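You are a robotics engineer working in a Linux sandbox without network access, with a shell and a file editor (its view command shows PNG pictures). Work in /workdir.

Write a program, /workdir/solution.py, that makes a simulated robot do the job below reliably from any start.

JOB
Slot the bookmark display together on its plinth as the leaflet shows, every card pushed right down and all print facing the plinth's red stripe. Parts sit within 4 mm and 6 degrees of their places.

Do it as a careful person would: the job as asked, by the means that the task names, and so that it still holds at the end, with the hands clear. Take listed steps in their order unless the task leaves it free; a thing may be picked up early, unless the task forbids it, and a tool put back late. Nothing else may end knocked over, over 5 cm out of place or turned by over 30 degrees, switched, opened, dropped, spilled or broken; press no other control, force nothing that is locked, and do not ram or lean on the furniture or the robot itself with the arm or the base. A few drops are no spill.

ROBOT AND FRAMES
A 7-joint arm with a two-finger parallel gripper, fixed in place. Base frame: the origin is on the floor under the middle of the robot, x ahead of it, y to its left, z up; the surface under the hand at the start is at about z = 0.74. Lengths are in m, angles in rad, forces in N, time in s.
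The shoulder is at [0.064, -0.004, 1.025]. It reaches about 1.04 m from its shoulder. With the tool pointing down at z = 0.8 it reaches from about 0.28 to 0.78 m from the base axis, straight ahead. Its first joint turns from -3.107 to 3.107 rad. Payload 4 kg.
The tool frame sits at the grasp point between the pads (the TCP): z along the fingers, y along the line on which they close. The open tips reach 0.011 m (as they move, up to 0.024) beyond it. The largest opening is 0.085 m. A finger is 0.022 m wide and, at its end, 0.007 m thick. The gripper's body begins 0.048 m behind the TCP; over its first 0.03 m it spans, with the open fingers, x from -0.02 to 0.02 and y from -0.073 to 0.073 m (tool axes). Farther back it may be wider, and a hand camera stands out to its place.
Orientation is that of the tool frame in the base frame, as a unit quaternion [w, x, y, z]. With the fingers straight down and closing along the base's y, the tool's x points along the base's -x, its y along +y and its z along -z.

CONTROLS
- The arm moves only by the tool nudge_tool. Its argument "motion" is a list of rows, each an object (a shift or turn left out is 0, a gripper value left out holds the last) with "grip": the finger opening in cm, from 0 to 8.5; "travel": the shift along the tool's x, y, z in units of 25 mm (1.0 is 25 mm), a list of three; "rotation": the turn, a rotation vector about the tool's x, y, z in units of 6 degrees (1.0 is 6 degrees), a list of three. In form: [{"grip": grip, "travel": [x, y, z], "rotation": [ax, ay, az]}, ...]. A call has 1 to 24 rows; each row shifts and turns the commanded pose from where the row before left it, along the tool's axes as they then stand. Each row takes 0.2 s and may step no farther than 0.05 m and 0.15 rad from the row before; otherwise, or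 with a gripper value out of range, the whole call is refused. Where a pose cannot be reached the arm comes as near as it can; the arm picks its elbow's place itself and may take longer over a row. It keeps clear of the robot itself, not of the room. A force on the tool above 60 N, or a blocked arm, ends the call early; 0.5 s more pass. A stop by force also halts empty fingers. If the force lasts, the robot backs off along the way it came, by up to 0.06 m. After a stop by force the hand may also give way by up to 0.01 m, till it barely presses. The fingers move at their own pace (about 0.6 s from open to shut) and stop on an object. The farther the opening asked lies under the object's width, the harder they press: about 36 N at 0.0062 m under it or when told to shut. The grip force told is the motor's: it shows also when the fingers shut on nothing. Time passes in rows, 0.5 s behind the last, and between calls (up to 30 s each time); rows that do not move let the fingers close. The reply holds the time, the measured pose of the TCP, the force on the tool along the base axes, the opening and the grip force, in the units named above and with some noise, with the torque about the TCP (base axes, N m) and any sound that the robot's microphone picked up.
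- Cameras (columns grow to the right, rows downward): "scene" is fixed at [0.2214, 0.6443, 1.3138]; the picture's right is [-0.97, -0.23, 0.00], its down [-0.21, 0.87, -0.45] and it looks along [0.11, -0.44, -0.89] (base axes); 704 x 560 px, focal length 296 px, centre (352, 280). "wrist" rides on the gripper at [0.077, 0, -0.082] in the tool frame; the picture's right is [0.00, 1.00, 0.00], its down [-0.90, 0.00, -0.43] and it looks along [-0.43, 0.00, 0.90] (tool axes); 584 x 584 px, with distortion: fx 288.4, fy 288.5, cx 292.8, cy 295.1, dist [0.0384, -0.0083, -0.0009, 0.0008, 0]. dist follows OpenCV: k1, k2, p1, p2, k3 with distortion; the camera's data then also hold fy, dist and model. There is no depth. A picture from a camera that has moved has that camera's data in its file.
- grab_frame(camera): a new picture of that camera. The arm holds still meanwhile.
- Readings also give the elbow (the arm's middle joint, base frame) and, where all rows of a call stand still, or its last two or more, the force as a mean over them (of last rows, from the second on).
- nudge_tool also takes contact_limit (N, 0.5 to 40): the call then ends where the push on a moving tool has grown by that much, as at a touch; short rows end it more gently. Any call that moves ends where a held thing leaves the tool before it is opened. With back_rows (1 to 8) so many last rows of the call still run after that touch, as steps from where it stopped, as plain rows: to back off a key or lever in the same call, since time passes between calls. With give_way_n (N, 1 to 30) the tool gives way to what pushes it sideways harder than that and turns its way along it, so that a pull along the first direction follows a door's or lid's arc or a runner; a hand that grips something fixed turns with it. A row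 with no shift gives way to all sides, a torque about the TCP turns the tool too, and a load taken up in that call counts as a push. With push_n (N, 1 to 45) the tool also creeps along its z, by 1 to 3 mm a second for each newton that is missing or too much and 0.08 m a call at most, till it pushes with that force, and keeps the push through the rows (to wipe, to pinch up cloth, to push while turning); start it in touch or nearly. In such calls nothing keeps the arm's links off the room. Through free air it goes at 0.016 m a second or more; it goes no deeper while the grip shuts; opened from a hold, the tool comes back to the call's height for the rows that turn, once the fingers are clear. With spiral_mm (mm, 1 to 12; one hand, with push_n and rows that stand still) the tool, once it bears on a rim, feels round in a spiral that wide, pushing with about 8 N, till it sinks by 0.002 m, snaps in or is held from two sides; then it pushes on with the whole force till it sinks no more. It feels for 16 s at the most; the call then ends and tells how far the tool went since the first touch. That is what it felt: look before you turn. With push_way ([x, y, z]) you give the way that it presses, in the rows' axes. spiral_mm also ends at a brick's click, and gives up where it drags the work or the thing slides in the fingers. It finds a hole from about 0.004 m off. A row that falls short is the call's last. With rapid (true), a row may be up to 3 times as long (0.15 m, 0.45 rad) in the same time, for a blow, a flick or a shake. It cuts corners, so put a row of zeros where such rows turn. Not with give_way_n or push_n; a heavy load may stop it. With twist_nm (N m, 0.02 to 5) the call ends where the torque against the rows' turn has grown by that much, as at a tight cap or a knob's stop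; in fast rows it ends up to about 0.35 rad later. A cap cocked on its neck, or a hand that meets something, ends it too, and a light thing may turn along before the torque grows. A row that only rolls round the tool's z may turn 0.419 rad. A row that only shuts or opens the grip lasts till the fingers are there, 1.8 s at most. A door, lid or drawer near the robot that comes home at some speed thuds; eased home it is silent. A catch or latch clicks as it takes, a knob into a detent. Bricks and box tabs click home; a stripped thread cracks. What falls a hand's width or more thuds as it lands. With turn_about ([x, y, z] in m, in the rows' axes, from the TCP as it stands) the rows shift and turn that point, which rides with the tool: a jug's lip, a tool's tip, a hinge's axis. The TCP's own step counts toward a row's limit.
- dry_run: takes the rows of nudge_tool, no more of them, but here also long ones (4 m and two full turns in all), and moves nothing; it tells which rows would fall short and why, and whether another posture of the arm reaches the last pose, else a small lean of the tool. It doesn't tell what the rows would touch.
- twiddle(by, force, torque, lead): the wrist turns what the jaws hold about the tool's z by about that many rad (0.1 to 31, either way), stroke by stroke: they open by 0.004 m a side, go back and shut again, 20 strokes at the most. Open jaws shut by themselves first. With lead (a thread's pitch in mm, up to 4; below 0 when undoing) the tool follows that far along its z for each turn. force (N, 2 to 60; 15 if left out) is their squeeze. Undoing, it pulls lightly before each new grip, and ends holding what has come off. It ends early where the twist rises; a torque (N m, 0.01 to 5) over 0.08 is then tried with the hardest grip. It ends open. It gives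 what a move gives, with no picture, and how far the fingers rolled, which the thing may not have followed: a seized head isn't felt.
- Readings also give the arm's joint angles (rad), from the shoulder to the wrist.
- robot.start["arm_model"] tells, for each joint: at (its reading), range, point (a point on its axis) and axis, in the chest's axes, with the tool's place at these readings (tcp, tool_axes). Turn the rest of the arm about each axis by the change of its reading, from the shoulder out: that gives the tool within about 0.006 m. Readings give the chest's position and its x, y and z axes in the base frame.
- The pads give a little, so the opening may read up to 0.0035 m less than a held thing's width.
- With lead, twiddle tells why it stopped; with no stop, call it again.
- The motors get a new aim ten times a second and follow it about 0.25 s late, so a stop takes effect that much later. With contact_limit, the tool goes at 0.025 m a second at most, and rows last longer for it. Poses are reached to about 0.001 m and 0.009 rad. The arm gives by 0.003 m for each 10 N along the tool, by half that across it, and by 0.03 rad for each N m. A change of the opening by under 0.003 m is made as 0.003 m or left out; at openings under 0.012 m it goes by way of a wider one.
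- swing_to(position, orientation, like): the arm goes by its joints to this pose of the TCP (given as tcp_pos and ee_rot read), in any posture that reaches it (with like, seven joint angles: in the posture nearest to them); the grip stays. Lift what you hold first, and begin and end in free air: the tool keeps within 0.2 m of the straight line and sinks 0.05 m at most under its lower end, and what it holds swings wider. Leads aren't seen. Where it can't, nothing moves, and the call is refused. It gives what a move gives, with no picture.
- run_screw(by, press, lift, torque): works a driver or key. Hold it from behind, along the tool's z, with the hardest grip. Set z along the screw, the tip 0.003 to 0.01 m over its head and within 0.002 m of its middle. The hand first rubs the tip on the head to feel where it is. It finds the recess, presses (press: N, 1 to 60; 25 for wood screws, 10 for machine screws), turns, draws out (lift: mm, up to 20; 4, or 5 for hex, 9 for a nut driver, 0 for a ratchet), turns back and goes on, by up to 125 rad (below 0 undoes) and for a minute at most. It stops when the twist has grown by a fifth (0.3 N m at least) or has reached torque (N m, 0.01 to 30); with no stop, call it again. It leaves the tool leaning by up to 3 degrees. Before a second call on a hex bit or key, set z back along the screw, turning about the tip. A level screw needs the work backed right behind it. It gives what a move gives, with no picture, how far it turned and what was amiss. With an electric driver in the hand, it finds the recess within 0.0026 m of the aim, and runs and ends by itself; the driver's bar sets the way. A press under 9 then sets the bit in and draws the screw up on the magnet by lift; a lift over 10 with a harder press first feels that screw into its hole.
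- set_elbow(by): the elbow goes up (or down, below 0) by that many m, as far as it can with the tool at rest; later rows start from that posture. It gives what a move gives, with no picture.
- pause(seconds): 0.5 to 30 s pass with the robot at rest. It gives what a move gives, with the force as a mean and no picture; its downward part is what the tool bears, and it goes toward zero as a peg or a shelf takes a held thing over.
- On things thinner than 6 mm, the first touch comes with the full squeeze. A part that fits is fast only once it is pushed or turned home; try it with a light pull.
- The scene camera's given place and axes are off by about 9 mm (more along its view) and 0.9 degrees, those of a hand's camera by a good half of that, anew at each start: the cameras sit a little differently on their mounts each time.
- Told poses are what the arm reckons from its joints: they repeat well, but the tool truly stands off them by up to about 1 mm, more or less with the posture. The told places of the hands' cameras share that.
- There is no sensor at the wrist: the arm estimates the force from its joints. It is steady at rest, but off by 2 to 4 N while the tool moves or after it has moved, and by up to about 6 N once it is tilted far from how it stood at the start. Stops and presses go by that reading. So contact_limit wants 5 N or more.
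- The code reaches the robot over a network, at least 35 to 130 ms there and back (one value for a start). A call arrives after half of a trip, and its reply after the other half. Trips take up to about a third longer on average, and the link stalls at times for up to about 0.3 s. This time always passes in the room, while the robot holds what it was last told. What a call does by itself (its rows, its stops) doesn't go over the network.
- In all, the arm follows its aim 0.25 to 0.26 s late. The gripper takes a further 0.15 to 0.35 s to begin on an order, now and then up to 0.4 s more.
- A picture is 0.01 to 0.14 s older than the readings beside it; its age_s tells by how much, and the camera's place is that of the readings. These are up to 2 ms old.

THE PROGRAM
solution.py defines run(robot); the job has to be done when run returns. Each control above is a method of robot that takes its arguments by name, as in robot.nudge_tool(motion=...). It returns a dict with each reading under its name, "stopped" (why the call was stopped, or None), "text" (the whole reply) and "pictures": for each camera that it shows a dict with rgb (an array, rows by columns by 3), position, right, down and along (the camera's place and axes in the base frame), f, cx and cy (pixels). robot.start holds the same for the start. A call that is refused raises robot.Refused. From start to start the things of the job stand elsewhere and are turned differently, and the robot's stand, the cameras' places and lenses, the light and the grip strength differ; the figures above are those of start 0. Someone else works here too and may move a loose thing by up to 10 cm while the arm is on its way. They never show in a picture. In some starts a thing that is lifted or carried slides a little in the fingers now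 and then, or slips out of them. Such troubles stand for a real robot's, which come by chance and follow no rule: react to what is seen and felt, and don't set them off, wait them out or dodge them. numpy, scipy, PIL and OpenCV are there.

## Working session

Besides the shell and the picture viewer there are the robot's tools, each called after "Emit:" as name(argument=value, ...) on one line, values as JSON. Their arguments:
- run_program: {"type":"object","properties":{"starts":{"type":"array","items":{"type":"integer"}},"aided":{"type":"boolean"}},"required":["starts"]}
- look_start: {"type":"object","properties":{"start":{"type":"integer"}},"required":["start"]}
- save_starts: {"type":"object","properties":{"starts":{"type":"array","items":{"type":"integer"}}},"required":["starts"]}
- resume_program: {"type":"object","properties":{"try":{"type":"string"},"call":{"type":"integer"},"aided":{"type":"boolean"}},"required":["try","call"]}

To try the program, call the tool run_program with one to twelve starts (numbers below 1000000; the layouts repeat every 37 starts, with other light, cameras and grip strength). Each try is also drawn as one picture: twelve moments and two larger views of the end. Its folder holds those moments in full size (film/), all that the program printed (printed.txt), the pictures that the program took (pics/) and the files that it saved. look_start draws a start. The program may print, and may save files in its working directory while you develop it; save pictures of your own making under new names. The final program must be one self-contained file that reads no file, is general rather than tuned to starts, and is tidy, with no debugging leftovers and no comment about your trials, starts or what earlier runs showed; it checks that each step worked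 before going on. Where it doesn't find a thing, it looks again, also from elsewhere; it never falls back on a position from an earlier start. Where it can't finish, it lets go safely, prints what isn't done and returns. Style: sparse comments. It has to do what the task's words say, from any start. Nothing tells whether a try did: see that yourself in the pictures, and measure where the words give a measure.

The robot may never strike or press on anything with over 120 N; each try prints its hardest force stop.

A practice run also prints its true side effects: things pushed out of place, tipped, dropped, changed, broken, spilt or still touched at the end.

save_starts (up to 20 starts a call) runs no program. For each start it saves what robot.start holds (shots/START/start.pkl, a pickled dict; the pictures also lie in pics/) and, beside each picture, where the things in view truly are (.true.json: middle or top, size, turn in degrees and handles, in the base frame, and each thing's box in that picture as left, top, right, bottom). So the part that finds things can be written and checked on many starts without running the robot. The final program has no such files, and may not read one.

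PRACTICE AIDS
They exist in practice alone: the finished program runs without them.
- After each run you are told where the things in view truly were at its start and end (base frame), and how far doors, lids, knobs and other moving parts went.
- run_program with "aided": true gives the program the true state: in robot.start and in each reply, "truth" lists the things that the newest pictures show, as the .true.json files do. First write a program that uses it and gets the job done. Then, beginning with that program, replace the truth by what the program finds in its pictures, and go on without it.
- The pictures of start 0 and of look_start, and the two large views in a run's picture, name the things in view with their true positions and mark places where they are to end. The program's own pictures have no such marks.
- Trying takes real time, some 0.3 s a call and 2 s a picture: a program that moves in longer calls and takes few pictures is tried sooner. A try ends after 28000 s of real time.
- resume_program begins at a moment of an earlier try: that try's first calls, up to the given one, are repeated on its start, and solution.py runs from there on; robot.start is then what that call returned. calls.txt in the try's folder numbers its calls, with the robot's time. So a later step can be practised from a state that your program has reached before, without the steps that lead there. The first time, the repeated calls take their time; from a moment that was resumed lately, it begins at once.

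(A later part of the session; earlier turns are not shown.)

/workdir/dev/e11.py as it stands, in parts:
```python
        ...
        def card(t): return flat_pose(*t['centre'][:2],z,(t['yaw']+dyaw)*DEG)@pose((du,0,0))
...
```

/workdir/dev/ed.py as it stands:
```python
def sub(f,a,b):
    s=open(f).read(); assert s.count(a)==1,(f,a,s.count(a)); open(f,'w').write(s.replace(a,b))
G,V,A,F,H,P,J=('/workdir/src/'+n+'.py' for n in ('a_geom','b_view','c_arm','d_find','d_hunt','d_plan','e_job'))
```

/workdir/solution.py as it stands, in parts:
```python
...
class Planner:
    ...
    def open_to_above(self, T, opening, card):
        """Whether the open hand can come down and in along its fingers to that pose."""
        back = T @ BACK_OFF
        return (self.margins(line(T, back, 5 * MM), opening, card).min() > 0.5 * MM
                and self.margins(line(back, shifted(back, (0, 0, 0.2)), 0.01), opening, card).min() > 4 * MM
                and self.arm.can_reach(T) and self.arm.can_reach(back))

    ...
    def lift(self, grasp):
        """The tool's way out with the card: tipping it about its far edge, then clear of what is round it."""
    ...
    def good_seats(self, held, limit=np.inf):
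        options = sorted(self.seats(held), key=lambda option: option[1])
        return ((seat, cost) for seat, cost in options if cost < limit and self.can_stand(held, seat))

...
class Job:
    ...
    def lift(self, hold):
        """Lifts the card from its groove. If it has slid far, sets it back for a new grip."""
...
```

```bash
cd /workdir; cat src/d_hunt.py src/d_plan.py
```

```text
class Clues:
    """What one view shows of a card that may lie anyhow: edges and colours that the known solids don't explain."""

    def __init__(self, view, kind, solids):
        lens = np.array([(view.focal[0], 0, view.centre[0]), (0, view.focal[1], view.centre[1]), (0, 0, 1)])
        self.eye, self.lens = view.camera[:3, 3], lens @ inv(view.camera)[:3]
        self.size = np.array(view.rgb.shape[1::-1])

        def straightened(image):
            return cv2.undistort(image, lens, np.array(view.dist, float))

        def colour(hue, gaps):
            like = cv2.morphologyEx(straightened(likeness(view, hue)), cv2.MORPH_CLOSE, np.ones((gaps, gaps)))
            return np.minimum(4 * like - 1, 0.6)

        rays = np.stack(np.meshgrid(*map(np.arange, self.size), 1), -1)[:, :, 0] @ inv(self.lens[:, :3]).T
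        self.depth = np.where(view.behind_hand(self.eye + rays) | ~view.in_frame(view.project(self.eye + rays)), 0, 2.0)
        self.depth[[0, -1]] = self.depth[:, [0, -1]] = 0
        alike, white = np.zeros((2, *self.depth.shape), bool)
        for other, T in solids:
            if other in SLABS and other != "groove":
                eye, ways = apply(inv(T), self.eye), rays @ T[:3, :3]
                far = -eye[1] / (ways[..., 1] + 1e-9)
                inside = SLABS[other].depth_at(eye[::2] + far[..., None] * ways[..., ::2]) > 0
                hit = inside & (far > 0) & (far < self.depth)
                self.depth[hit], alike[hit], white[hit] = far[hit], other == kind, other in ("block", "leaflet")

        kraft, front = colour("kraft", 5), colour(kind, 25 if kind in PRINTED else 5)
        front = np.minimum(front, ~(alike | (white & (kind == "divider"))))
        logs = np.log(straightened(view.rgb) + 15)
        logs = cv2.GaussianBlur(logs, (0, 0), 0.9) - 0.7 * cv2.GaussianBlur(logs, (0, 0), 2.5)
        doubled = ((cv2.Sobel(logs, cv2.CV_32F, 1, 0) + 1j * cv2.Sobel(logs, cv2.CV_32F, 0, 1)) ** 2).mean(2)
        doubled /= np.abs(doubled) + 0.09 ** 2
        back = np.minimum(kraft, white) - gaussian_filter(np.abs(doubled), 3)
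        self.faces = np.stack([front, back if kind in PRINTED else front])

        fresh = np.float32(cv2.dilate(np.uint8((front > 0.3) | ((kraft > 0.3) & ((self.depth > 1) | white))), np.ones((7, 7))))
        fresh = np.maximum(fresh, 0.15) * (self.depth > 0)
        known = np.concatenate([apply(T, EDGES[other].points) for other, T in solids if other in EDGES])
        for at in known[view.sees(known, solids)] @ self.lens[:, :3].T + self.lens[:, 3]:
            cv2.circle(fresh, np.round(at[:2] / at[2]).astype(int).tolist(), 3, 0.15, -1)
        self.edges = {blur: gaussian_filter(doubled * fresh, blur) * np.hypot(1, blur / 1.5) for blur in (1, 2, 4, 8)}

    def pixels(self, at):
        """Rows, columns and whether in view, for points in the picture's homogeneous coordinates."""
        column, row = (np.clip(at[..., i] / np.maximum(at[..., 2], 0.01) + 0.5, 0, self.size[i] - 1).astype(int) for i in (0, 1))
        return row, column, at[..., 2] < self.depth[row, column] + 4 * MM

    def merits(self, poses, rim, ways, face, blur):
        seen_as = np.float32(self.lens @ poses)
        row, column, seen = self.pixels(apply(seen_as, face))
        facing = (unit(self.eye - poses[:, :3, 3]) * poses[:, :3, 1]).sum(1)
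        colour = seen * self.faces[(facing > 0).astype(int)[:, None], row, column]
        at, ways = apply(seen_as, rim), ways @ seen_as[:, :, :3].swapaxes(1, 2)
        row, column, seen = self.pixels(at)
        du, dv = (ways[..., i] * at[..., 2] - at[..., i] * ways[..., 2] for i in (0, 1))
        edge = self.edges[blur][row, column]
        along = seen * np.minimum((edge.real * (dv * dv - du * du) - edge.imag * 2 * du * dv) / (du * du + dv * dv + 1e-12), 0.8)
        return np.minimum(0.15 + 1.5 * np.abs(facing), 1) * (along.mean(1) + 0.6 * colour.mean(1))


def hunt(views, kind, solids, centre, scatter, guesses):
    """The likeliest poses of a card that lies anyhow, about `scatter` from the centre: random ones, refined."""
    clues, slab = [Clues(view, kind, solids) for view in views], SLABS[kind]
    rim, ways, face = map(np.float32, (*slab.rim(7 * MM), slab.face(19 * MM)))
    random = np.random.default_rng(len(views))

    def lowest(poses):
        return apply(poses, slab.hull)[..., 2].min(1)

    def merits(poses, blur):
        every = max(1, blur // 2)
        total = np.concatenate([sum(clue.merits(part, rim[::every], ways[::every], face[::every], blur) for clue in clues)
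                                for part in np.array_split(poses, len(poses) // 500 + 1)])
        return total / len(clues) - 30 * np.maximum(TABLE_Z - lowest(poses), 0)

    def ranked(poses, blur, count):
        sunk = np.clip(-clearance(solids, apply(poses, face)) / MM, 0, 3).mean(1)
        poses = poses[np.argsort(0.2 * sunk - merits(poses, blur))]
        corners, free, kept = apply(poses, slab.hull), np.ones(len(poses), bool), []
        while free.any() and len(kept) < count:
            kept.append(free.argmax())
            free &= np.abs(corners - corners[kept[-1]]).max((1, 2)) > 12 * MM
        return poses[kept]

    many = 400000
    poses = (pose(turn=random.normal(0, 1, (many, 3)) * (1, 1, 0) * random.choice((0.15, 0.9), (many, 1)))
             @ pose(turn=np.outer(random.uniform(0, 2 * np.pi, many), (0, 0, 1)))
             @ pose(turn=np.outer(random.choice((-1, 1), many), (np.pi / 2, 0, 0))) @ pose(-slab.middle))
    poses[:, :2, 3] += centre[:2] + random.normal(0, scatter, (many, 2))
    poses[:, 2, 3] += TABLE_Z + random.exponential(0.02, many) - lowest(poses)
    poses = np.concatenate([guesses, poses[np.argsort(-merits(poses, 8))[:3000]]])
    for count, blur, size in ((1000, 8, 6), (500, 4, 4), (300, 4, 3), (150, 2, 2), (80, 2, 2), (60, 2, 1), (30, 1, 1), (20, 1, 0.5)):
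        steps = random.normal(0, size, (40, 6)) * np.repeat((MM, DEG), 3)
        steps[:4] = np.pi * np.eye(6)[2:] * (0, 0, 0, 1, 1, 1)
        trials = ranked(poses, blur, count)[:, None] @ pose(slab.middle + steps[:, :3], steps[:, 3:]) @ pose(-slab.middle)
        poses = trials[np.arange(len(trials)), merits(trials.reshape(-1, 4, 4), blur).reshape(len(trials), -1).argmax(1)]
    found = [*ranked(poses, 1, 4), *ranked(np.array(guesses), 2, 3)]
    turns = pose(turn=[(0, 0, 0), (0, 0, np.pi * (kind in PRINTED))])
    return [T @ turns[merits(T @ turns, 2).argmax()] for T in found]


OPEN = 0.014
BACK_OFF = pose((0, 0, -0.06))


class Seat:
    """A card's place in a base. It starts to slot in at `entry` over that, and counts as in within `play`.

    With a cant, it goes in corner first."""

    def __init__(self, base, local, entry, play=3.5 * MM, force=15, cant=0.0):
        self.base, self.local, self.entry, self.play, self.force, self.cant = base, local, entry, play, force, cant

    @property
    def pose(self):
        return self.base.pose @ self.local

    def above(self, height):
        return self.base.pose @ pose((0, 0, height), (0, self.cant * np.clip(height / self.entry, 0, 1), 0)) @ self.local

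    def gap(self, T):
        """How high the higher end of a card at this pose is over the seat."""
        ends = [(x, 0, 0) for x in (-SIDE_X * MM, SIDE_X * MM)]
        return (apply(T, ends) - apply(self.pose, ends))[:, 2].max()


def rests_of(slab):
    """The poses in which a card stands firmly on one of its edges along the x axis, and how far each is from upright."""
    for a, b in zip(slab.hull, np.roll(slab.hull, -1, 0)):
        angle = np.arctan2(b[2] - a[2], b[0] - a[0])
        T = pose(turn=(0, angle, 0)) @ pose(-(a + b) / 2)
        if abs(apply(T, slab.weight)[0]) < np.linalg.norm(b - a) / 2 - 8 * MM:
            yield T, abs(angle)


def line(a, b, step):
    """Poses from a to b."""
    shift, turn = b[:3, 3] - a[:3, 3], turn_of(inv(a) @ b)
    shares = np.linspace(0, 1, int((np.linalg.norm(shift) + 0.12 * np.linalg.norm(turn)) / step) + 2)[:, None]
    return pose(shares * shift) @ a @ pose(turn=shares * turn)


class Grasp:
    """`approach` is the open hand's pose in the card's frame and `held` the card's in the shut hand's.

    A pitched hand gets one finger under the edge of a lying card, which then tips up between the pads."""

    def __init__(self, approach, held, opening, cost):
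        self.approach, self.held, self.opening, self.cost = approach, held, opening, cost
        self.lift = None


class Planner:
    """Finds a way to take a loose card by its faces and stand it in a free groove, touching nothing else."""

    def __init__(self, arm, card, room, holders, edge):
        self.arm, self.card, self.room, self.holders, self.edge = arm, card, room, holders, edge
        self.slab = SLABS[card.kind]
        self.rests = list(rests_of(self.slab))
        self.skin = np.vstack([EDGES[card.kind].points[::2], self.slab.face(7 * MM)])
        self.sunk = np.minimum(clearance(room, apply(card.pose, self.skin)), 0) - 1.2 * MM

    def margins(self, poses, opening, card=None):
        """How far the hand keeps off everything, the card at that pose included."""
        centres, radii = hand_spheres(opening)
        points = apply(poses, centres)
        solids = self.room + ([] if card is None else [(self.card.kind, card)])
        _, inward, up = np.moveaxis(apply(inv(self.edge), points), -1, 0)
        table = np.clip(-inward - 2 * MM, up + MM, up + 0.025)
        return (np.minimum(clearance(solids, points), table) - radii).min(-1)

    def open_to_above(self, T, opening, card):
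        """Whether the open hand can come down and in along its fingers to that pose."""
        back = T @ BACK_OFF
        return (self.margins(line(T, back, 5 * MM), opening, card).min() > 0.5 * MM
                and self.margins(line(back, shifted(back, (0, 0, 0.2)), 0.01), opening, card).min() > 4 * MM
                and self.arm.can_reach(T) and self.arm.can_reach(back))

    def passes(self, tools, cards):
        """Whether the shut hand and the card can go through these poses without shoving anything."""
        return self.margins(tools, 4 * MM).min() > 0 and np.sum(clearance(self.room, apply(cards, self.skin)) < self.sunk) < 4

    def grasps(self):
        points, ways = Slab(self.slab.hull[:, ::2] / MM).rim(10 * MM, 3 * MM)
        edges = pose(points, np.outer(-np.arctan2(ways[:, 2], ways[:, 0]), (0, 1, 0)))
        pad = np.array(list(product(np.arange(-10, 11, 2.5), [0], np.arange(-21, 0, 2.5)))) * MM
        shove, found = 5 * np.linalg.norm(self.card.pose[:2, 1]), []
        for slant, pitch, depth in product(range(-45, 46, 15), (0, 12, 24, 33, 42, 52), (8, 13, 20, 30)):
            if pitch and (abs(slant) > 30 or depth > 20):
                continue
            slant, pitch, depth = slant * DEG, pitch * DEG, depth * MM
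            rise = (depth + 11 * MM * abs(np.tan(slant))) * np.tan(pitch)
            opening = round(max(rise + 4 * MM / np.cos(pitch) + 3 * MM + depth / 6, OPEN - MM), 3)
            for side, flip in product((1, -1) if pitch else (1,), (0, np.pi)):
                start = edges @ pose(turn=(0, slant, 0))
                area = (self.slab.depth_at(apply(start, pad + (0, 0, depth))[..., ::2]) > 0).mean(1)
                start, area = start[area > 0.25], area[area > 0.25]
                turned = pose(turn=(0, 0, flip))
                approach = start @ pose(turn=(side * pitch, 0, 0)) @ pose((0, side * rise / 2, depth - fingertip(opening))) @ turned
                held = inv(start @ pose((0, 0, depth - fingertip(4 * MM))) @ turned)
                margin = self.margins(self.card.pose @ approach, opening)
                lever = apply(held, [self.slab.weight])[:, 0, 0] / 0.04
                cost = (pitch / (15 * DEG) + (shove if pitch else 0) + abs(slant) + lever ** 2
                        + 4 * (1 - area) + 3 * np.maximum(1 - margin / (4 * MM), 0))
                found += [Grasp(approach[i], held[i], opening, cost[i]) for i in np.flatnonzero(margin > 0.5 * MM)]
        return found

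    def lift(self, grasp):
        """The tool's way out with the card: tipping it about its far edge, then clear of what is round it."""
        T, card = self.card.pose @ grasp.approach, self.card.pose
        far = pose(apply(inv(grasp.held), (0, 0, apply(grasp.held, self.slab.hull)[:, 2].max())))
        lying, gripped = card @ far, T @ grasp.held @ far
        cards = line(lying, shifted(gripped, (lying - gripped)[:3, 3]), 5 * MM) @ inv(far)
        arc = (cards @ inv(grasp.held) - T)[:, :3, 3]
        tipping = shifted(T, arc - np.linspace(arc[0], 0, len(arc)))
        if not self.passes(tipping, cards):
            return None
        tipped, up = tipping[-1], np.array([0, 0, 1])
        for way in (up, unit(up - T[2, 1] * T[:3, 1]), -T[:3, 2]):
            out = shifted(tipped, 0.1 * way)
            path = np.concatenate([line(tipped, out, 5 * MM), line(out, shifted(out, (0, 0, 0.15)), 0.01)])
            if way[2] > 0.3 and self.arm.can_reach(out) and self.passes(path, path @ grasp.held):
                return tipping[1:], out

    def seats(self, held):
        """The free grooves, and ways to stand the card in them, each with its cost."""
        for holder, (rest, askew), facing in product(self.holders, self.rests, (0, np.pi)):
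            for across in holder.free_grooves():
                local = flat_pose(0, across, 0, facing) @ rest
                fingers = local[:3, :3] @ held[2, :3]
                lean = np.arctan2(fingers[0], -fingers[2])
                if abs(lean) < 95 * DEG:
                    seat = Seat(holder, local, 0.026, play=0.01, force=8, cant=np.copysign(5 * DEG, lean))
                    yield seat, lean ** 2 + (5 + 2 * askew if askew else 0)

    def can_stand(self, held, seat):
        T = seat.pose @ inv(held)
        over = seat.above(0.06) @ inv(held)
        later = seat.pose @ pointing_down(self.card.grip, 0)
        return (self.margins(line(T, shifted(T, (0, 0, 0.2)), 0.01), OPEN).min() > 4 * MM
                and (seat.local[2, 2] < 0.99 or self.margins(later, OPEN) > -3 * MM)
                and self.open_to_above(T, OPEN, seat.pose) and self.arm.can_reach(over))

    def good_seats(self, held, limit=np.inf):
        options = sorted(self.seats(held), key=lambda option: option[1])
        return ((seat, cost) for seat, cost in options if cost < limit and self.can_stand(held, seat))

    def best_grasp(self):
        best, least = None, np.inf
        rated = [(grasp.cost + min((cost for _, cost in self.seats(grasp.held)), default=np.inf), grasp) for grasp in self.grasps()]
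        for bound, grasp in sorted(rated, key=lambda pair: pair[0]):
            if bound > least - 0.5:
                break
            if self.open_to_above(self.card.pose @ grasp.approach, grasp.opening, self.card.pose):
                grasp.lift = self.lift(grasp)
                seat, cost = next(self.good_seats(grasp.held, least - grasp.cost) if grasp.lift else iter(()), (None, 0))
                if seat:
                    best, least = grasp, grasp.cost + cost
        return best


class Slide:
    """Finds a way to slide a lying card, under the shut fingertips, till it sticks out over the table's edge.

    Stops are cells of a grid: along the edge, and toward it. A card that is propped on something
    may move on over it, but not back up once it is down on the table."""

    CELL = 0.01
    TIPS = (0, 0, fingertip(0))

    def __init__(self, planner):
        self.planner, self.arm, self.edge = planner, planner.arm, planner.edge
        lying = planner.card.pose
        self.normal = lying[:3, 1] * np.sign(lying[2, 1])
        self.spot = apply(lying, planner.slab.weight) + planner.slab.half * self.normal
        self.propped = apply(lying, planner.skin) - self.spot
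        self.flat = apply(pose(turn=np.cross(self.normal, (0, 0, 1))), self.propped)
        self.along, inward, _ = apply(inv(self.edge), self.spot) - (0, 0.014, 0)
        self.rows = max(round(inward / self.CELL), 1)
        self.step = self.edge[:3, :2] * (self.CELL, -inward / self.rows)
        self.state = cache(self.state)

    def state(self, cell):
        """Whether the card is down at that cell, and the room that it has there."""
        at = self.spot + self.step @ cell
        room = clearance(self.planner.room, self.flat + (*at[:2], TABLE_Z + 4 * MM)).min()
        return (True, room) if room > 0 else (False, clearance(self.planner.room, self.propped + at + (0, 0, 4 * MM)).min())

    def tool(self, cell, heading, above=0.0):
        T = pointing_down(self.spot + self.step @ cell + (0, 0, above), heading) @ inv(pose(self.TIPS))
        return self.arm.within_reach(T, self.TIPS)

    def way(self):
        """The tool's poses from the card to the edge, or None."""
        queue, seen = [], set()
        for heading in self.arm.azimuth(self.spot) + np.array([0, -45, 45, -90, 90, -135, 135]) * DEG:
            descent = [self.tool((0, 0), heading, above) for above in np.arange(0.2, 0.005, -0.01)]
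            if self.normal[2] > 0.9 and self.planner.margins(np.array(descent), 0).min() > MM:
                queue.append((0, 0, heading, [(0, 0)]))
        while queue:
            _, cost, heading, cells = heappop(queue)
            i, j = last = cells[-1]
            if j == self.rows and len(cells) > 7:
                return [self.tool(cell, heading) for cell in cells]
            for cell in product((i - 1, i, i + 1), (j - 1, j, min(j + 1, self.rows))):
                down, room = self.state(cell)
                if (cell, heading) in seen or self.state(last)[0] > down:
                    continue
                seen.add((cell, heading))
                T = self.tool(cell, heading, 0.014 + (TABLE_Z - self.spot[2] if down else 0))
                room = min(room, self.planner.margins(T, 0))
                if room > 0 and T[2, 2] < -0.87 and abs(self.along + cell[0] * self.CELL) < 0.5:
                    total = cost + np.hypot(cell[0] - i, cell[1] - j) * (1 + 3 * max(1 - room / 0.015, 0))
                    heappush(queue, (total + 1.5 * (self.rows - cell[1]), total, heading, cells + [cell]))
```

```bash
cd /workdir; cat src/e_job.py
```

```text
PLINTH = [("plinth", np.eye(4)), ("block", pose((0, 0, -0.006), (np.pi / 2, 0, 0)))]
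LEAFLET = [("leaflet", pose((0, 0, 0.003), (-28 * DEG, 0, 0)))]
HIGH = 1.04
LOOSE_CAMERA = (0.05, 0.05, 0.01, 0.02, 0.02, 0.5)
IN_GROOVE = (0.05, 0.05, 0.5 * MM, 0.005, 1e-4, 0.5)


class Unfinished(Exception):
    pass


class Dropped(Exception):
    pass


class Base:
    """Something that stands on the table, and the cards that stand in it, each with its pose in the base's frame."""

    def __init__(self, fixed, z):
        self.fixed, self.z = fixed, z
        self.cards, self.pose = {}, None

    @property
    def parts(self):
        return self.fixed + [(card.kind, local) for card, local in self.cards.items()]

    def stand_at(self, T):
        self.pose = level(T, self.z)
        for card, local in self.cards.items():
            card.pose = self.pose @ local


class Holder(Base):
    def __init__(self, *cards):
        self.grooves = [across * MM for _, across in cards]
        super().__init__([("groove", flat_pose(0, across, 0, np.pi / 2)) for across in self.grooves], GROOVE_FLOOR)
        for (card, _), across in zip(cards, self.grooves):
            card.move_to(self, pose((0, across, -card.corners[:, 2].min())))

    def free_grooves(self):
        return [across for across in self.grooves if all(abs(local[1, 3] - across) > 0.01 for local in self.cards.values())]


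class Card:
    """`base` is what it stands in, if anything, and `grip` the point by which it is held for slotting in."""

    def __init__(self, name, plinth, x, y, z, yaw, entry, grip):
        self.name, self.kind = name, name.split()[0]
        self.seat = Seat(plinth, flat_pose(x * MM, y * MM, z * MM, yaw * DEG), entry * MM)
        self.grip = np.insert(grip, 1, 0) * MM
        self.corners = SLABS[self.kind].corners
        self.parts = [(self.kind, np.eye(4))]
        self.printed = self.kind in PRINTED
        self.base = self.pose = None

    @property
    def middle(self):
        return apply(self.pose, SLABS[self.kind].middle)

    def move_to(self, base, local=None):
        if self.base:
            del self.base.cards[self]
        self.base = base
        if base:
            base.cards[self] = local
            self.pose = None if base.pose is None else base.pose @ local


class Pinch:
    """A card between the fingers, whose place there is only reckoned."""

    match = 0.0

    def __init__(self, card):
        self.card = card

    def update(self, view):
        pass


def level(T, z):
    return flat_pose(T[0, 3], T[1, 3], z, yaw_of(T))


def top_of(solids):
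    return max(apply(T, SLABS[kind].corners)[:, 2].max() for kind, T in solids if kind in SLABS)


def best_of(fits):
    return max(fits, key=lambda fit: fit.share * min(fit.count / 100, 1))


class Job:
    def __init__(self, robot):
        self.robot, self.arm = robot, Arm(robot)
        self.plinth = plinth = Base(PLINTH, PLINTH_TOP)
        self.leaflet, self.edge = Base(LEAFLET, TABLE_Z), None
        self.cards = first, second, yellow, orange, red, divider, header = (
            Card("side card 1", plinth, SIDE_X, 0, 0, 90, 11, (8, 71)),
            Card("side card 2", plinth, -SIDE_X, 0, 0, 90, 11, (8, 71)),
            Card("yellow tier", plinth, 0, ROW_Y[0], 0, 0, 60, (0, 56)),
            Card("orange tier", plinth, 0, ROW_Y[1], 0, 0, 80, (0, 78)),
            Card("red tier", plinth, 0, ROW_Y[2], 0, 0, 101, (0, 108)),
            Card("divider", plinth, 0, 0, 0, 90, 116, (9, 114)),
            Card("header", plinth, 0, ROW_Y[3], 56, 0, 56, (0, 115)))
        self.holders = (Holder((first, -55), (second, 55), (divider, 0)),
                        Holder((yellow, -72), (orange, -24), (red, 24), (header, 72)))

    def around(self, card=None, but=None):
        """The plinth, the holders and the cards in them, less a card or a base."""
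        bases = [base for base in (self.plinth, *self.holders) if base.pose is not None and base is not but]
        return [part for base in bases for part in put(base.pose, base.fixed)] + [
            (other.kind, other.pose) for base in bases for other in base.cards if other is not card]

    def room(self, card):
        return self.around(card) + (put(self.leaflet.pose, LEAFLET) if self.leaflet.pose is not None else [])

    def overview(self, azimuth):
        self.arm.go(self.arm.from_polar(min(azimuth, 100 * DEG), 0.28, 1.05, 0, 0, 35 * DEG, 0), HIGH)
        return self.arm.look()

    def crossview(self, side):
        """A view from over the plinth, to its left or right."""
        azimuth, radius = self.arm.polar(self.plinth.pose)[:2]
        self.arm.go(self.arm.from_polar(azimuth, radius - 0.05, 1.05, side * 85 * DEG, 0, 30 * DEG, 0), HIGH)
        return self.arm.look()

    def wide_views(self):
        azimuth = self.arm.azimuth(self.plinth.pose[:3, 3])
        return [self.crossview(-1), self.overview(azimuth - 25 * DEG), self.overview(azimuth + 25 * DEG), self.crossview(1)]

    def spot_plinth(self, view):
        eye, along = view.camera[:3, 3], view.camera[:3, 2]
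        centre = eye + along * (TABLE_Z - eye[2]) / along[2]
        fit = best_of(Fit([view], self.plinth.parts, guess, (0.012, 0.012, 0, 0, 0, 0.08), LOOSE_CAMERA)
                      for guess in search([view], self.plinth.parts, PLINTH_TOP, centre, 0.5))
        return fit.pose if fit.good(0.8) else None

    def scene(self):
        return View(self.robot.grab_frame(camera="scene")["pictures"]["scene"])

    def survey(self):
        """Finds the plinth, sets the hand camera right by it, and finds the holders."""
        arm = self.arm
        for turn in np.array([0, 0, -35, 35, -70, 70]) * DEG:
            seen = self.spot_plinth(self.scene())
            azimuth = arm.azimuth(seen[:3, 3]) if seen is not None else arm.azimuth(self.robot.start["tcp_pos"]) + turn
            views = [self.overview(azimuth)]
            seen = self.spot_plinth(views[0])
            if seen is None:
                continue
            azimuth = arm.azimuth(seen[:3, 3])
            for heading, back, height in ((100, 0.04, 0.18), (0, 0.03, 0.2), (-100, 0.04, 0.18)):
                over = pointing_down((*seen[:2, 3], PLINTH_TOP + height), azimuth + heading * DEG)
                arm.go(over @ pose((-back, 0, 0)), 0.97)
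                views.append(arm.look())
            for span in (0.02, 0.006):
                fits = [Fit([view], PLINTH, seen, (span, span, span, 0, 0, 0), LOOSE_CAMERA) for view in views]
                mount, seen, misfit = calibrate(views, [fit.pose for fit in fits])
                for view in views:
                    view.mount = mount
            if misfit < 0.8 and all(fit.good() for fit in fits):
                arm.mount = mount
                self.plinth.stand_at(seen)
                wide = self.wide_views()
                self.edge = table_edge([wide[0], wide[-1]], azimuth)
                return self.take_stock(views[:1] + wide)
        raise Unfinished("the plinth was not found")

    def follow(self, base, views, in_front=(), share=0.5):
        """Measures anew where a base stands. False if it is not about there."""
        others = [*in_front, *self.around(but=base)]
        fit = fit_standing(views, base.parts, base.pose, 0.008, others)
        if not fit.good(0.5):
            share = max(share, 0.65)
            fit = best_of(fit_standing(views, base.parts, base.pose @ pose((x, y, 0)), 0.012, others)
                          for x, y in product((-0.033, -0.011, 0.011, 0.033), repeat=2))
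        if fit.good(share):
            base.stand_at(fit.pose)
        return fit.good(share)

    def take_stock(self, views):
        """Finds everything that stands on the table, near its last place or else anywhere."""
        for base in (self.plinth, *self.holders, self.leaflet):
            if base.pose is not None and self.follow(base, views, share=0.6):
                continue
            if any(kind in HUES for kind, _ in base.parts):
                fit = best_of(fit_standing(views, base.parts, guess, 0.012, self.around(but=base))
                              for guess in search(views, base.parts, base.z, self.plinth.pose[:3, 3], 0.45))
                if fit.good(0.55):
                    base.stand_at(fit.pose)

    def grasp_for(self, card):
        """The tool's pose on the card: the camera over its tall end, or else the way round that rolls the wrist less."""
        return min((pointing_down(card.grip, heading) for heading in ((0, np.pi) if card.printed else (0,))),
                   key=lambda G: max(abs(self.arm.polar(T @ G)[3]) for T in (card.pose, card.seat.pose)))

    def close_look(self, card):
        """A view of the card's face, from its printed or its more open side."""
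        G = self.grasp_for(card)
        middle = card.corners.mean(0)
        top = apply(card.pose, card.corners)[:, 2].max()
        points, solids = apply(card.pose, EDGES[card.kind].points[::4]), self.around(card)

        def stand(side):
            T = card.pose @ pointing_down((middle[0], side * 0.09, 0), yaw_of(G)) @ pose((-0.025, 0, 0))
            return pointing_down((*T[:2, 3], max(top + 0.06, 0.94)), yaw_of(T))

        def hidden(T):
            eye = apply(T, (0.077, 0, -0.082))
            return np.any([SLABS[kind].blocks(apply(inv(S), points), apply(inv(S), eye))
                           for kind, S in solids if kind in SLABS], 0).mean() - 0.3 * self.arm.slack(T)

        self.arm.go(min(map(stand, (-1,) if card.printed else (-1, 1)), key=hidden), max(top_of(solids), top) + 0.085)
        return self.arm.look()

    def locate(self, card):
        """Measures where the card stands in its groove. False if it is not there."""
        for again in (False, True):
            if again or card.pose is None:
                self.take_stock(self.wide_views())
            if card.pose is None:
                continue
            view = self.close_look(card)
            fit = Fit([view], card.parts, card.pose, (0.012, 0.012, 0, 0.03, 0, 0.1), IN_GROOVE, self.around(card))
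            if fit.good(0.5):
                card.pose = level(fit.pose, card.pose[2, 3])
                return True
        if card.pose is None:
            raise Unfinished(f"the holder of the {card.name} was not found")
        return False

    def grab(self, card):
        """Shuts the fingers on the card where it stands."""
        arm = self.arm
        leans = sorted(np.ndindex(17, 31), key=lambda lean: np.hypot(4 * (lean[0] - 8), lean[1] - 15))
        for across, along in leans:
            grasp = card.pose @ self.grasp_for(card) @ pose(turn=((across - 8) * DEG, (along - 15) * DEG, 0))
            if arm.slack(shifted(grasp, (0, 0, 0.03))) > 5 * MM:
                break
        above = arm.within_reach(shifted(grasp, 0.065 * card.pose[:3, 2]))
        arm.move(arm.raised(above, 0.94), above)
        if not fit_standing([arm.look()], card.parts, card.pose, 0, self.around(card)).good(0.25):
            return None
        if arm.move(grasp, contact_limit=8):
            arm.grip(0)
            if 0.002 < arm.reading["opening"] < 0.007:
                return Hold(arm.look(), card.kind, inv(arm.tool) @ card.pose)
            arm.grip(OPEN)
        arm.move(above)
        return None

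    def still_held(self):
        if self.arm.reading["opening"] < 0.002:
            raise Dropped

    def watch(self, hold):
        self.still_held()
        view = self.arm.look()
        hold.update(view)
        if hold.match < 0.8:
            self.arm.grip(0)
            self.still_held()
        return view

    def release(self):
        self.arm.grip(OPEN)
        self.arm.move(self.arm.tool @ BACK_OFF)

    def lift(self, hold):
        """Lifts the card from its groove. If it has slid far, sets it back for a new grip."""
        start = self.arm.aim
        self.arm.move(shifted(start, (0, 0, 0.03)), step=0.015)
        self.watch(hold)
        if hold.slide[2] < 0.014:
            return True
        self.arm.move(start, contact_limit=6)
        self.release()
        return False

    def over(self, seat, hold, height, aside=0.0):
        """The tool's pose that has the card at that height over the seat."""
        T = seat.above(height) @ pose((0, aside, 0)) @ inv(hold.card)
        return self.arm.within_reach(T, hold.card[:3, 3])

    def sight(self, card, hold, base):
        """Measures the card in the hand and the base under it. False if the base is not there."""
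        view = self.watch(hold)
        return self.follow(base, [view], [(card.kind, view.tool @ hold.card)])

    def carry(self, card, hold):
        """Takes the card over its seat on the plinth. False if the plinth can't be found."""
        seat = card.seat
        clear = top_of(self.around(card)) + 0.025 - card.corners[:, 2].min()
        for _ in range(4):
            high = self.over(seat, hold, max(clear - seat.pose[2, 3], seat.entry + 0.03), 0.02)
            if not self.arm.travel(high, high[2, 3]):
                self.still_held()
                self.arm.swing(self.arm.raised(self.arm.aim, high[2, 3]))
                continue
            if self.sight(card, hold, self.plinth):
                return True
            seen = self.spot_plinth(self.scene())
            if seen is not None:
                self.plinth.stand_at(seen)
        return False

    def press(self, hold, seat, aside):
        """Pushes the card down; where it catches, feels round for the slots."""
        arm = self.arm
        for feel in (False, True, False):
            if feel:
                line_up = self.over(seat, hold, seat.entry, aside)
                arm.move(shifted(line_up, (0, 0, arm.tool[2, 3] + 2 * MM - line_up[2, 3])), contact_limit=seat.force)
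                arm.feel_down(seat.force, 2.5)
            else:
                arm.move(self.over(seat, hold, -0.009, aside), contact_limit=seat.force, step=0.006)
            self.watch(hold)
            if seat.gap(arm.tool @ hold.card) < seat.play:
                return True
        return False

    def insert(self, card, hold, seat):
        """Slots the card in and lets go of it. False if it won't go in."""
        for again, aside in enumerate(np.array([0, 0, 0.8, -0.8, 1.6, -1.6]) * MM):
            self.arm.move(self.over(seat, hold, seat.entry + 0.01), contact_limit=12)
            if not self.sight(card, hold, seat.base) and seat is card.seat:
                self.carry(card, hold)
                continue
            if again:
                self.arm.aim = self.arm.tool
            self.arm.move(self.over(seat, hold, seat.entry + 0.005, aside))
            if self.press(hold, seat, aside):
                self.release()
                card.move_to(seat.base, seat.local)
                return True
        return False

    def seated(self, card):
        """Whether the card is seen right down in its seat, with its print toward the stripe."""
        view = self.close_look(card)
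        self.follow(self.plinth, [view])
        others = self.around(card)
        fit = Fit([view], card.parts, card.seat.pose, (0, 0, 0.012, 0, 0.06, 0),
                  (1 * MM, 0.5 * MM, 0.02, 0.01, 0.1, 0.01), others)
        if not fit.good(0.5) or card.seat.gap(fit.pose) > 2.5 * MM:
            return False
        face = apply(fit.pose, SLABS[card.kind].face(4 * MM))
        face = face[view.sees(face, others)]
        return not card.printed or sample(likeness(view, card.kind), view.project(face)).mean() > 0.08

    def fetch(self, card):
        """Takes the card from its groove to its seat on the plinth, or else back to a groove."""
        if not self.locate(card):
            return card.move_to(None)
        hold = self.grab(card)
        if hold is None or not self.lift(hold):
            return
        card.move_to(None)
        if not (self.carry(card, hold) and self.insert(card, hold, card.seat)):
            self.stand(card, hold)

    def planner(self, card):
        holders = [holder for holder in self.holders if holder.pose is not None]
        return Planner(self.arm, card, self.room(card), holders, self.edge)

    def stand(self, card, hold):
        """Stands the held card in a groove, or failing that sets it down where it is."""
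        arm, height = self.arm, top_of(self.around(card)) + 0.19
        seats = islice(self.planner(card).good_seats(hold.card), 3)
        seat = next((seat for seat, _ in seats if arm.go(self.over(seat, hold, 0.06), height)), None)
        if seat and self.insert(card, hold, seat):
            if seat.local[2, 2] < 0.99:
                card.move_to(None)
            return
        self.still_held()
        card.pose = self.set_down() @ hold.card

    def set_down(self):
        """Lowers what is held till it touches and lets go. Gives the tool's pose at the touch."""
        arm = self.arm
        arm.move(shifted(arm.aim, (0, 0, TABLE_Z - arm.aim[2, 3])), contact_limit=6)
        touch = arm.tool
        self.release()
        return touch

    def look_round(self, point):
        """Slanting views of a point from three sides."""
        arm, views = self.arm, []
        point = np.r_[point[:2] * min(1, 0.75 / np.linalg.norm(point[:2])), point[2]]
        for heading in (100, 0, -100):
            T = pointing_down(point, arm.azimuth(point) + heading * DEG, -20 * DEG) @ pose((-0.015, 0, 0))
            arm.go(T @ pose((0, 0, (HIGH - T[2, 3]) / T[2, 2])), HIGH)
            views.append(arm.look())
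        return views

    def seek(self, card):
        """Finds a loose card, and notes it if it stands in a groove or in its seat."""
        centre = card.middle
        views = self.look_round(centre)
        wide = self.wide_views()
        self.take_stock(views + wide)
        room, foot = self.room(card), -card.corners[:, 2].min()
        stands = [(self.plinth, card.seat.local)] + [
            (holder, flat_pose(0, across, foot, facing)) for holder in self.holders if holder.pose is not None
            for across in holder.free_grooves() for facing in (0, np.pi)]
        for scatter, share in ((0.1, 0.72), (0.02, 0.65), (0.2, 0.65), (0.02, 0.55)):
            guesses = [card.pose] + [base.pose @ local for base, local in stands]
            fit = max((Fit(views + wide, card.parts, T, (4 * MM,) * 3 + (0.03,) * 3, (0.01,) * 3 + (0.1,) * 3, room)
                       for T in hunt(views + wide, card.kind, room, centre, scatter, guesses)),
                      key=lambda fit: (fit.share - 0.45) * fit.count)
            card.pose = fit.pose
            if fit.good(share, 700) and np.linalg.norm((card.middle - centre)[:2]) < 0.08:
                break
            centre = card.middle
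            views = self.look_round(centre)
        else:
            raise Unfinished(f"the {card.name} fell and was not found")
        for base, local in stands:
            if base is not self.plinth:
                local[0, 3] = (inv(base.pose) @ card.pose)[0, 3]
            if np.abs(apply(base.pose @ local, card.corners) - apply(card.pose, card.corners)).max() < 4 * MM:
                card.move_to(base, local)

    def slide(self, card):
        """Slides a card that lies flat part way over the table's edge."""
        arm, way = self.arm, Slide(self.planner(card)).way()
        if way is None:
            raise Unfinished(f"the {card.name} lies where the fingers can't get round it")
        arm.grip(0)
        if arm.go(shifted(way[0], (0, 0, 0.02)), top_of(self.around(card)) + 0.1):
            arm.move(way[0], contact_limit=6, step=0.004)
            arm.move(*way[1:], step=0.004, push_n=7)
            arm.aim = arm.tool
            card.pose = shifted(card.pose, (arm.tool - way[0])[:3, 3])
            arm.move(shifted(arm.aim, (0, 0, 0.03)))
        arm.grip(OPEN)

    def rescue(self, card):
        """Picks up a loose card and stands it in a groove."""
        arm = self.arm
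        grasp = self.planner(card).best_grasp()
        if grasp is None:
            return self.slide(card)
        planned = card.pose
        arm.grip(grasp.opening)
        if not arm.go(planned @ grasp.approach @ BACK_OFF, top_of(self.around(card)) + 0.15):
            return
        fit = Fit([arm.look()], card.parts, planned, (0,) * 6, (0.5 * MM,) * 3 + (0.005,) * 3, self.room(card))
        if fit.good(0.5):
            card.pose = fit.pose
        T = card.pose @ grasp.approach
        arm.move(T @ pose((0, 0, -0.03)), contact_limit=8) and arm.move(T, contact_limit=8, step=0.003)
        if np.linalg.norm(arm.tool[:3, 3] - T[:3, 3]) > 4 * MM:
            arm.move(T @ BACK_OFF)
            return
        arm.grip(0)
        tipping, out = (card.pose @ inv(planned) @ stop for stop in grasp.lift)
        arm.move(*tipping)
        arm.grip(0)
        self.still_held()
        if arm.reading["opening"] > 0.007 or not arm.move(out, contact_limit=12):
            self.still_held()
            arm.move(*tipping[::-1], T)
            arm.grip(grasp.opening)
            arm.move(T @ BACK_OFF)
            return
        self.stand(card, Pinch(grasp.held))

    def place(self, card):
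        for _ in range(12):
            try:
                if card.base is None:
                    self.seek(card)
                if card.base is None:
                    self.rescue(card)
                if card.base in self.holders:
                    self.fetch(card)
                if card.base is self.plinth:
                    if self.seated(card):
                        return
                    card.move_to(None)
            except Dropped:
                if card.base is None:
                    card.pose = shifted(card.pose, (self.arm.tool[:3, 3] - card.middle) * (1, 1, 0))
                card.move_to(None)
                self.release()
        raise Unfinished(f"the {card.name} could not be slotted in")

    def stand_clear(self):
        if 0.002 < self.arm.reading["opening"] < 0.007:
            self.set_down()
        self.arm.move(self.arm.raised(self.arm.aim, HIGH), contact_limit=12)


def run(robot):
    job = Job(robot)
    to_do = list(job.cards)
    try:
        job.arm.grip(OPEN)
        job.survey()
        while to_do:
            job.place(to_do[0])
            del to_do[0]
    except (Unfinished, robot.Refused) as why:
        print(f"Not done: {why}. Still to slot in: {', '.join(card.name for card in to_do)}.")
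        job.stand_clear()
```

```bash
cd /workdir; cat > /tmp/e.py <<'EOF'
exec(open('/workdir/dev/ed.py').read())
sub(P, '''            if self.open_to_above(self.card.pose @ grasp.approach, grasp.opening, self.card.pose):
                grasp.lift = self.lift(grasp)
                seat, cost = next(self.good_seats(grasp.held, least - grasp.cost) if grasp.lift else iter(()), (None, 0))
                if seat:
                    best, least = grasp, grasp.cost + cost
        return best
''', '''            if not self.open_to_above(self.card.pose @ grasp.approach, grasp.opening, self.card.pose):
                continue
            grasp.lift = self.lift(grasp)
            if grasp.lift:
                for _, cost in islice(self.good_seats(grasp.held, least - grasp.cost), 1):
                    best, least = grasp, grasp.cost + cost
        return best
''')
EOF
python3 /tmp/e.py; cat src/*.py > solution.py; python3 -c "import ast;ast.parse(open('solution.py').read())"; python3 -m pyflakes solution.py 2>&1 | head; cp -r src dev/src_v3; wc -l solution.py; awk 'length>125' solution.py | wc -l
```

```text
python3.13: No module named pyflakes
1637 solution.py
8
```

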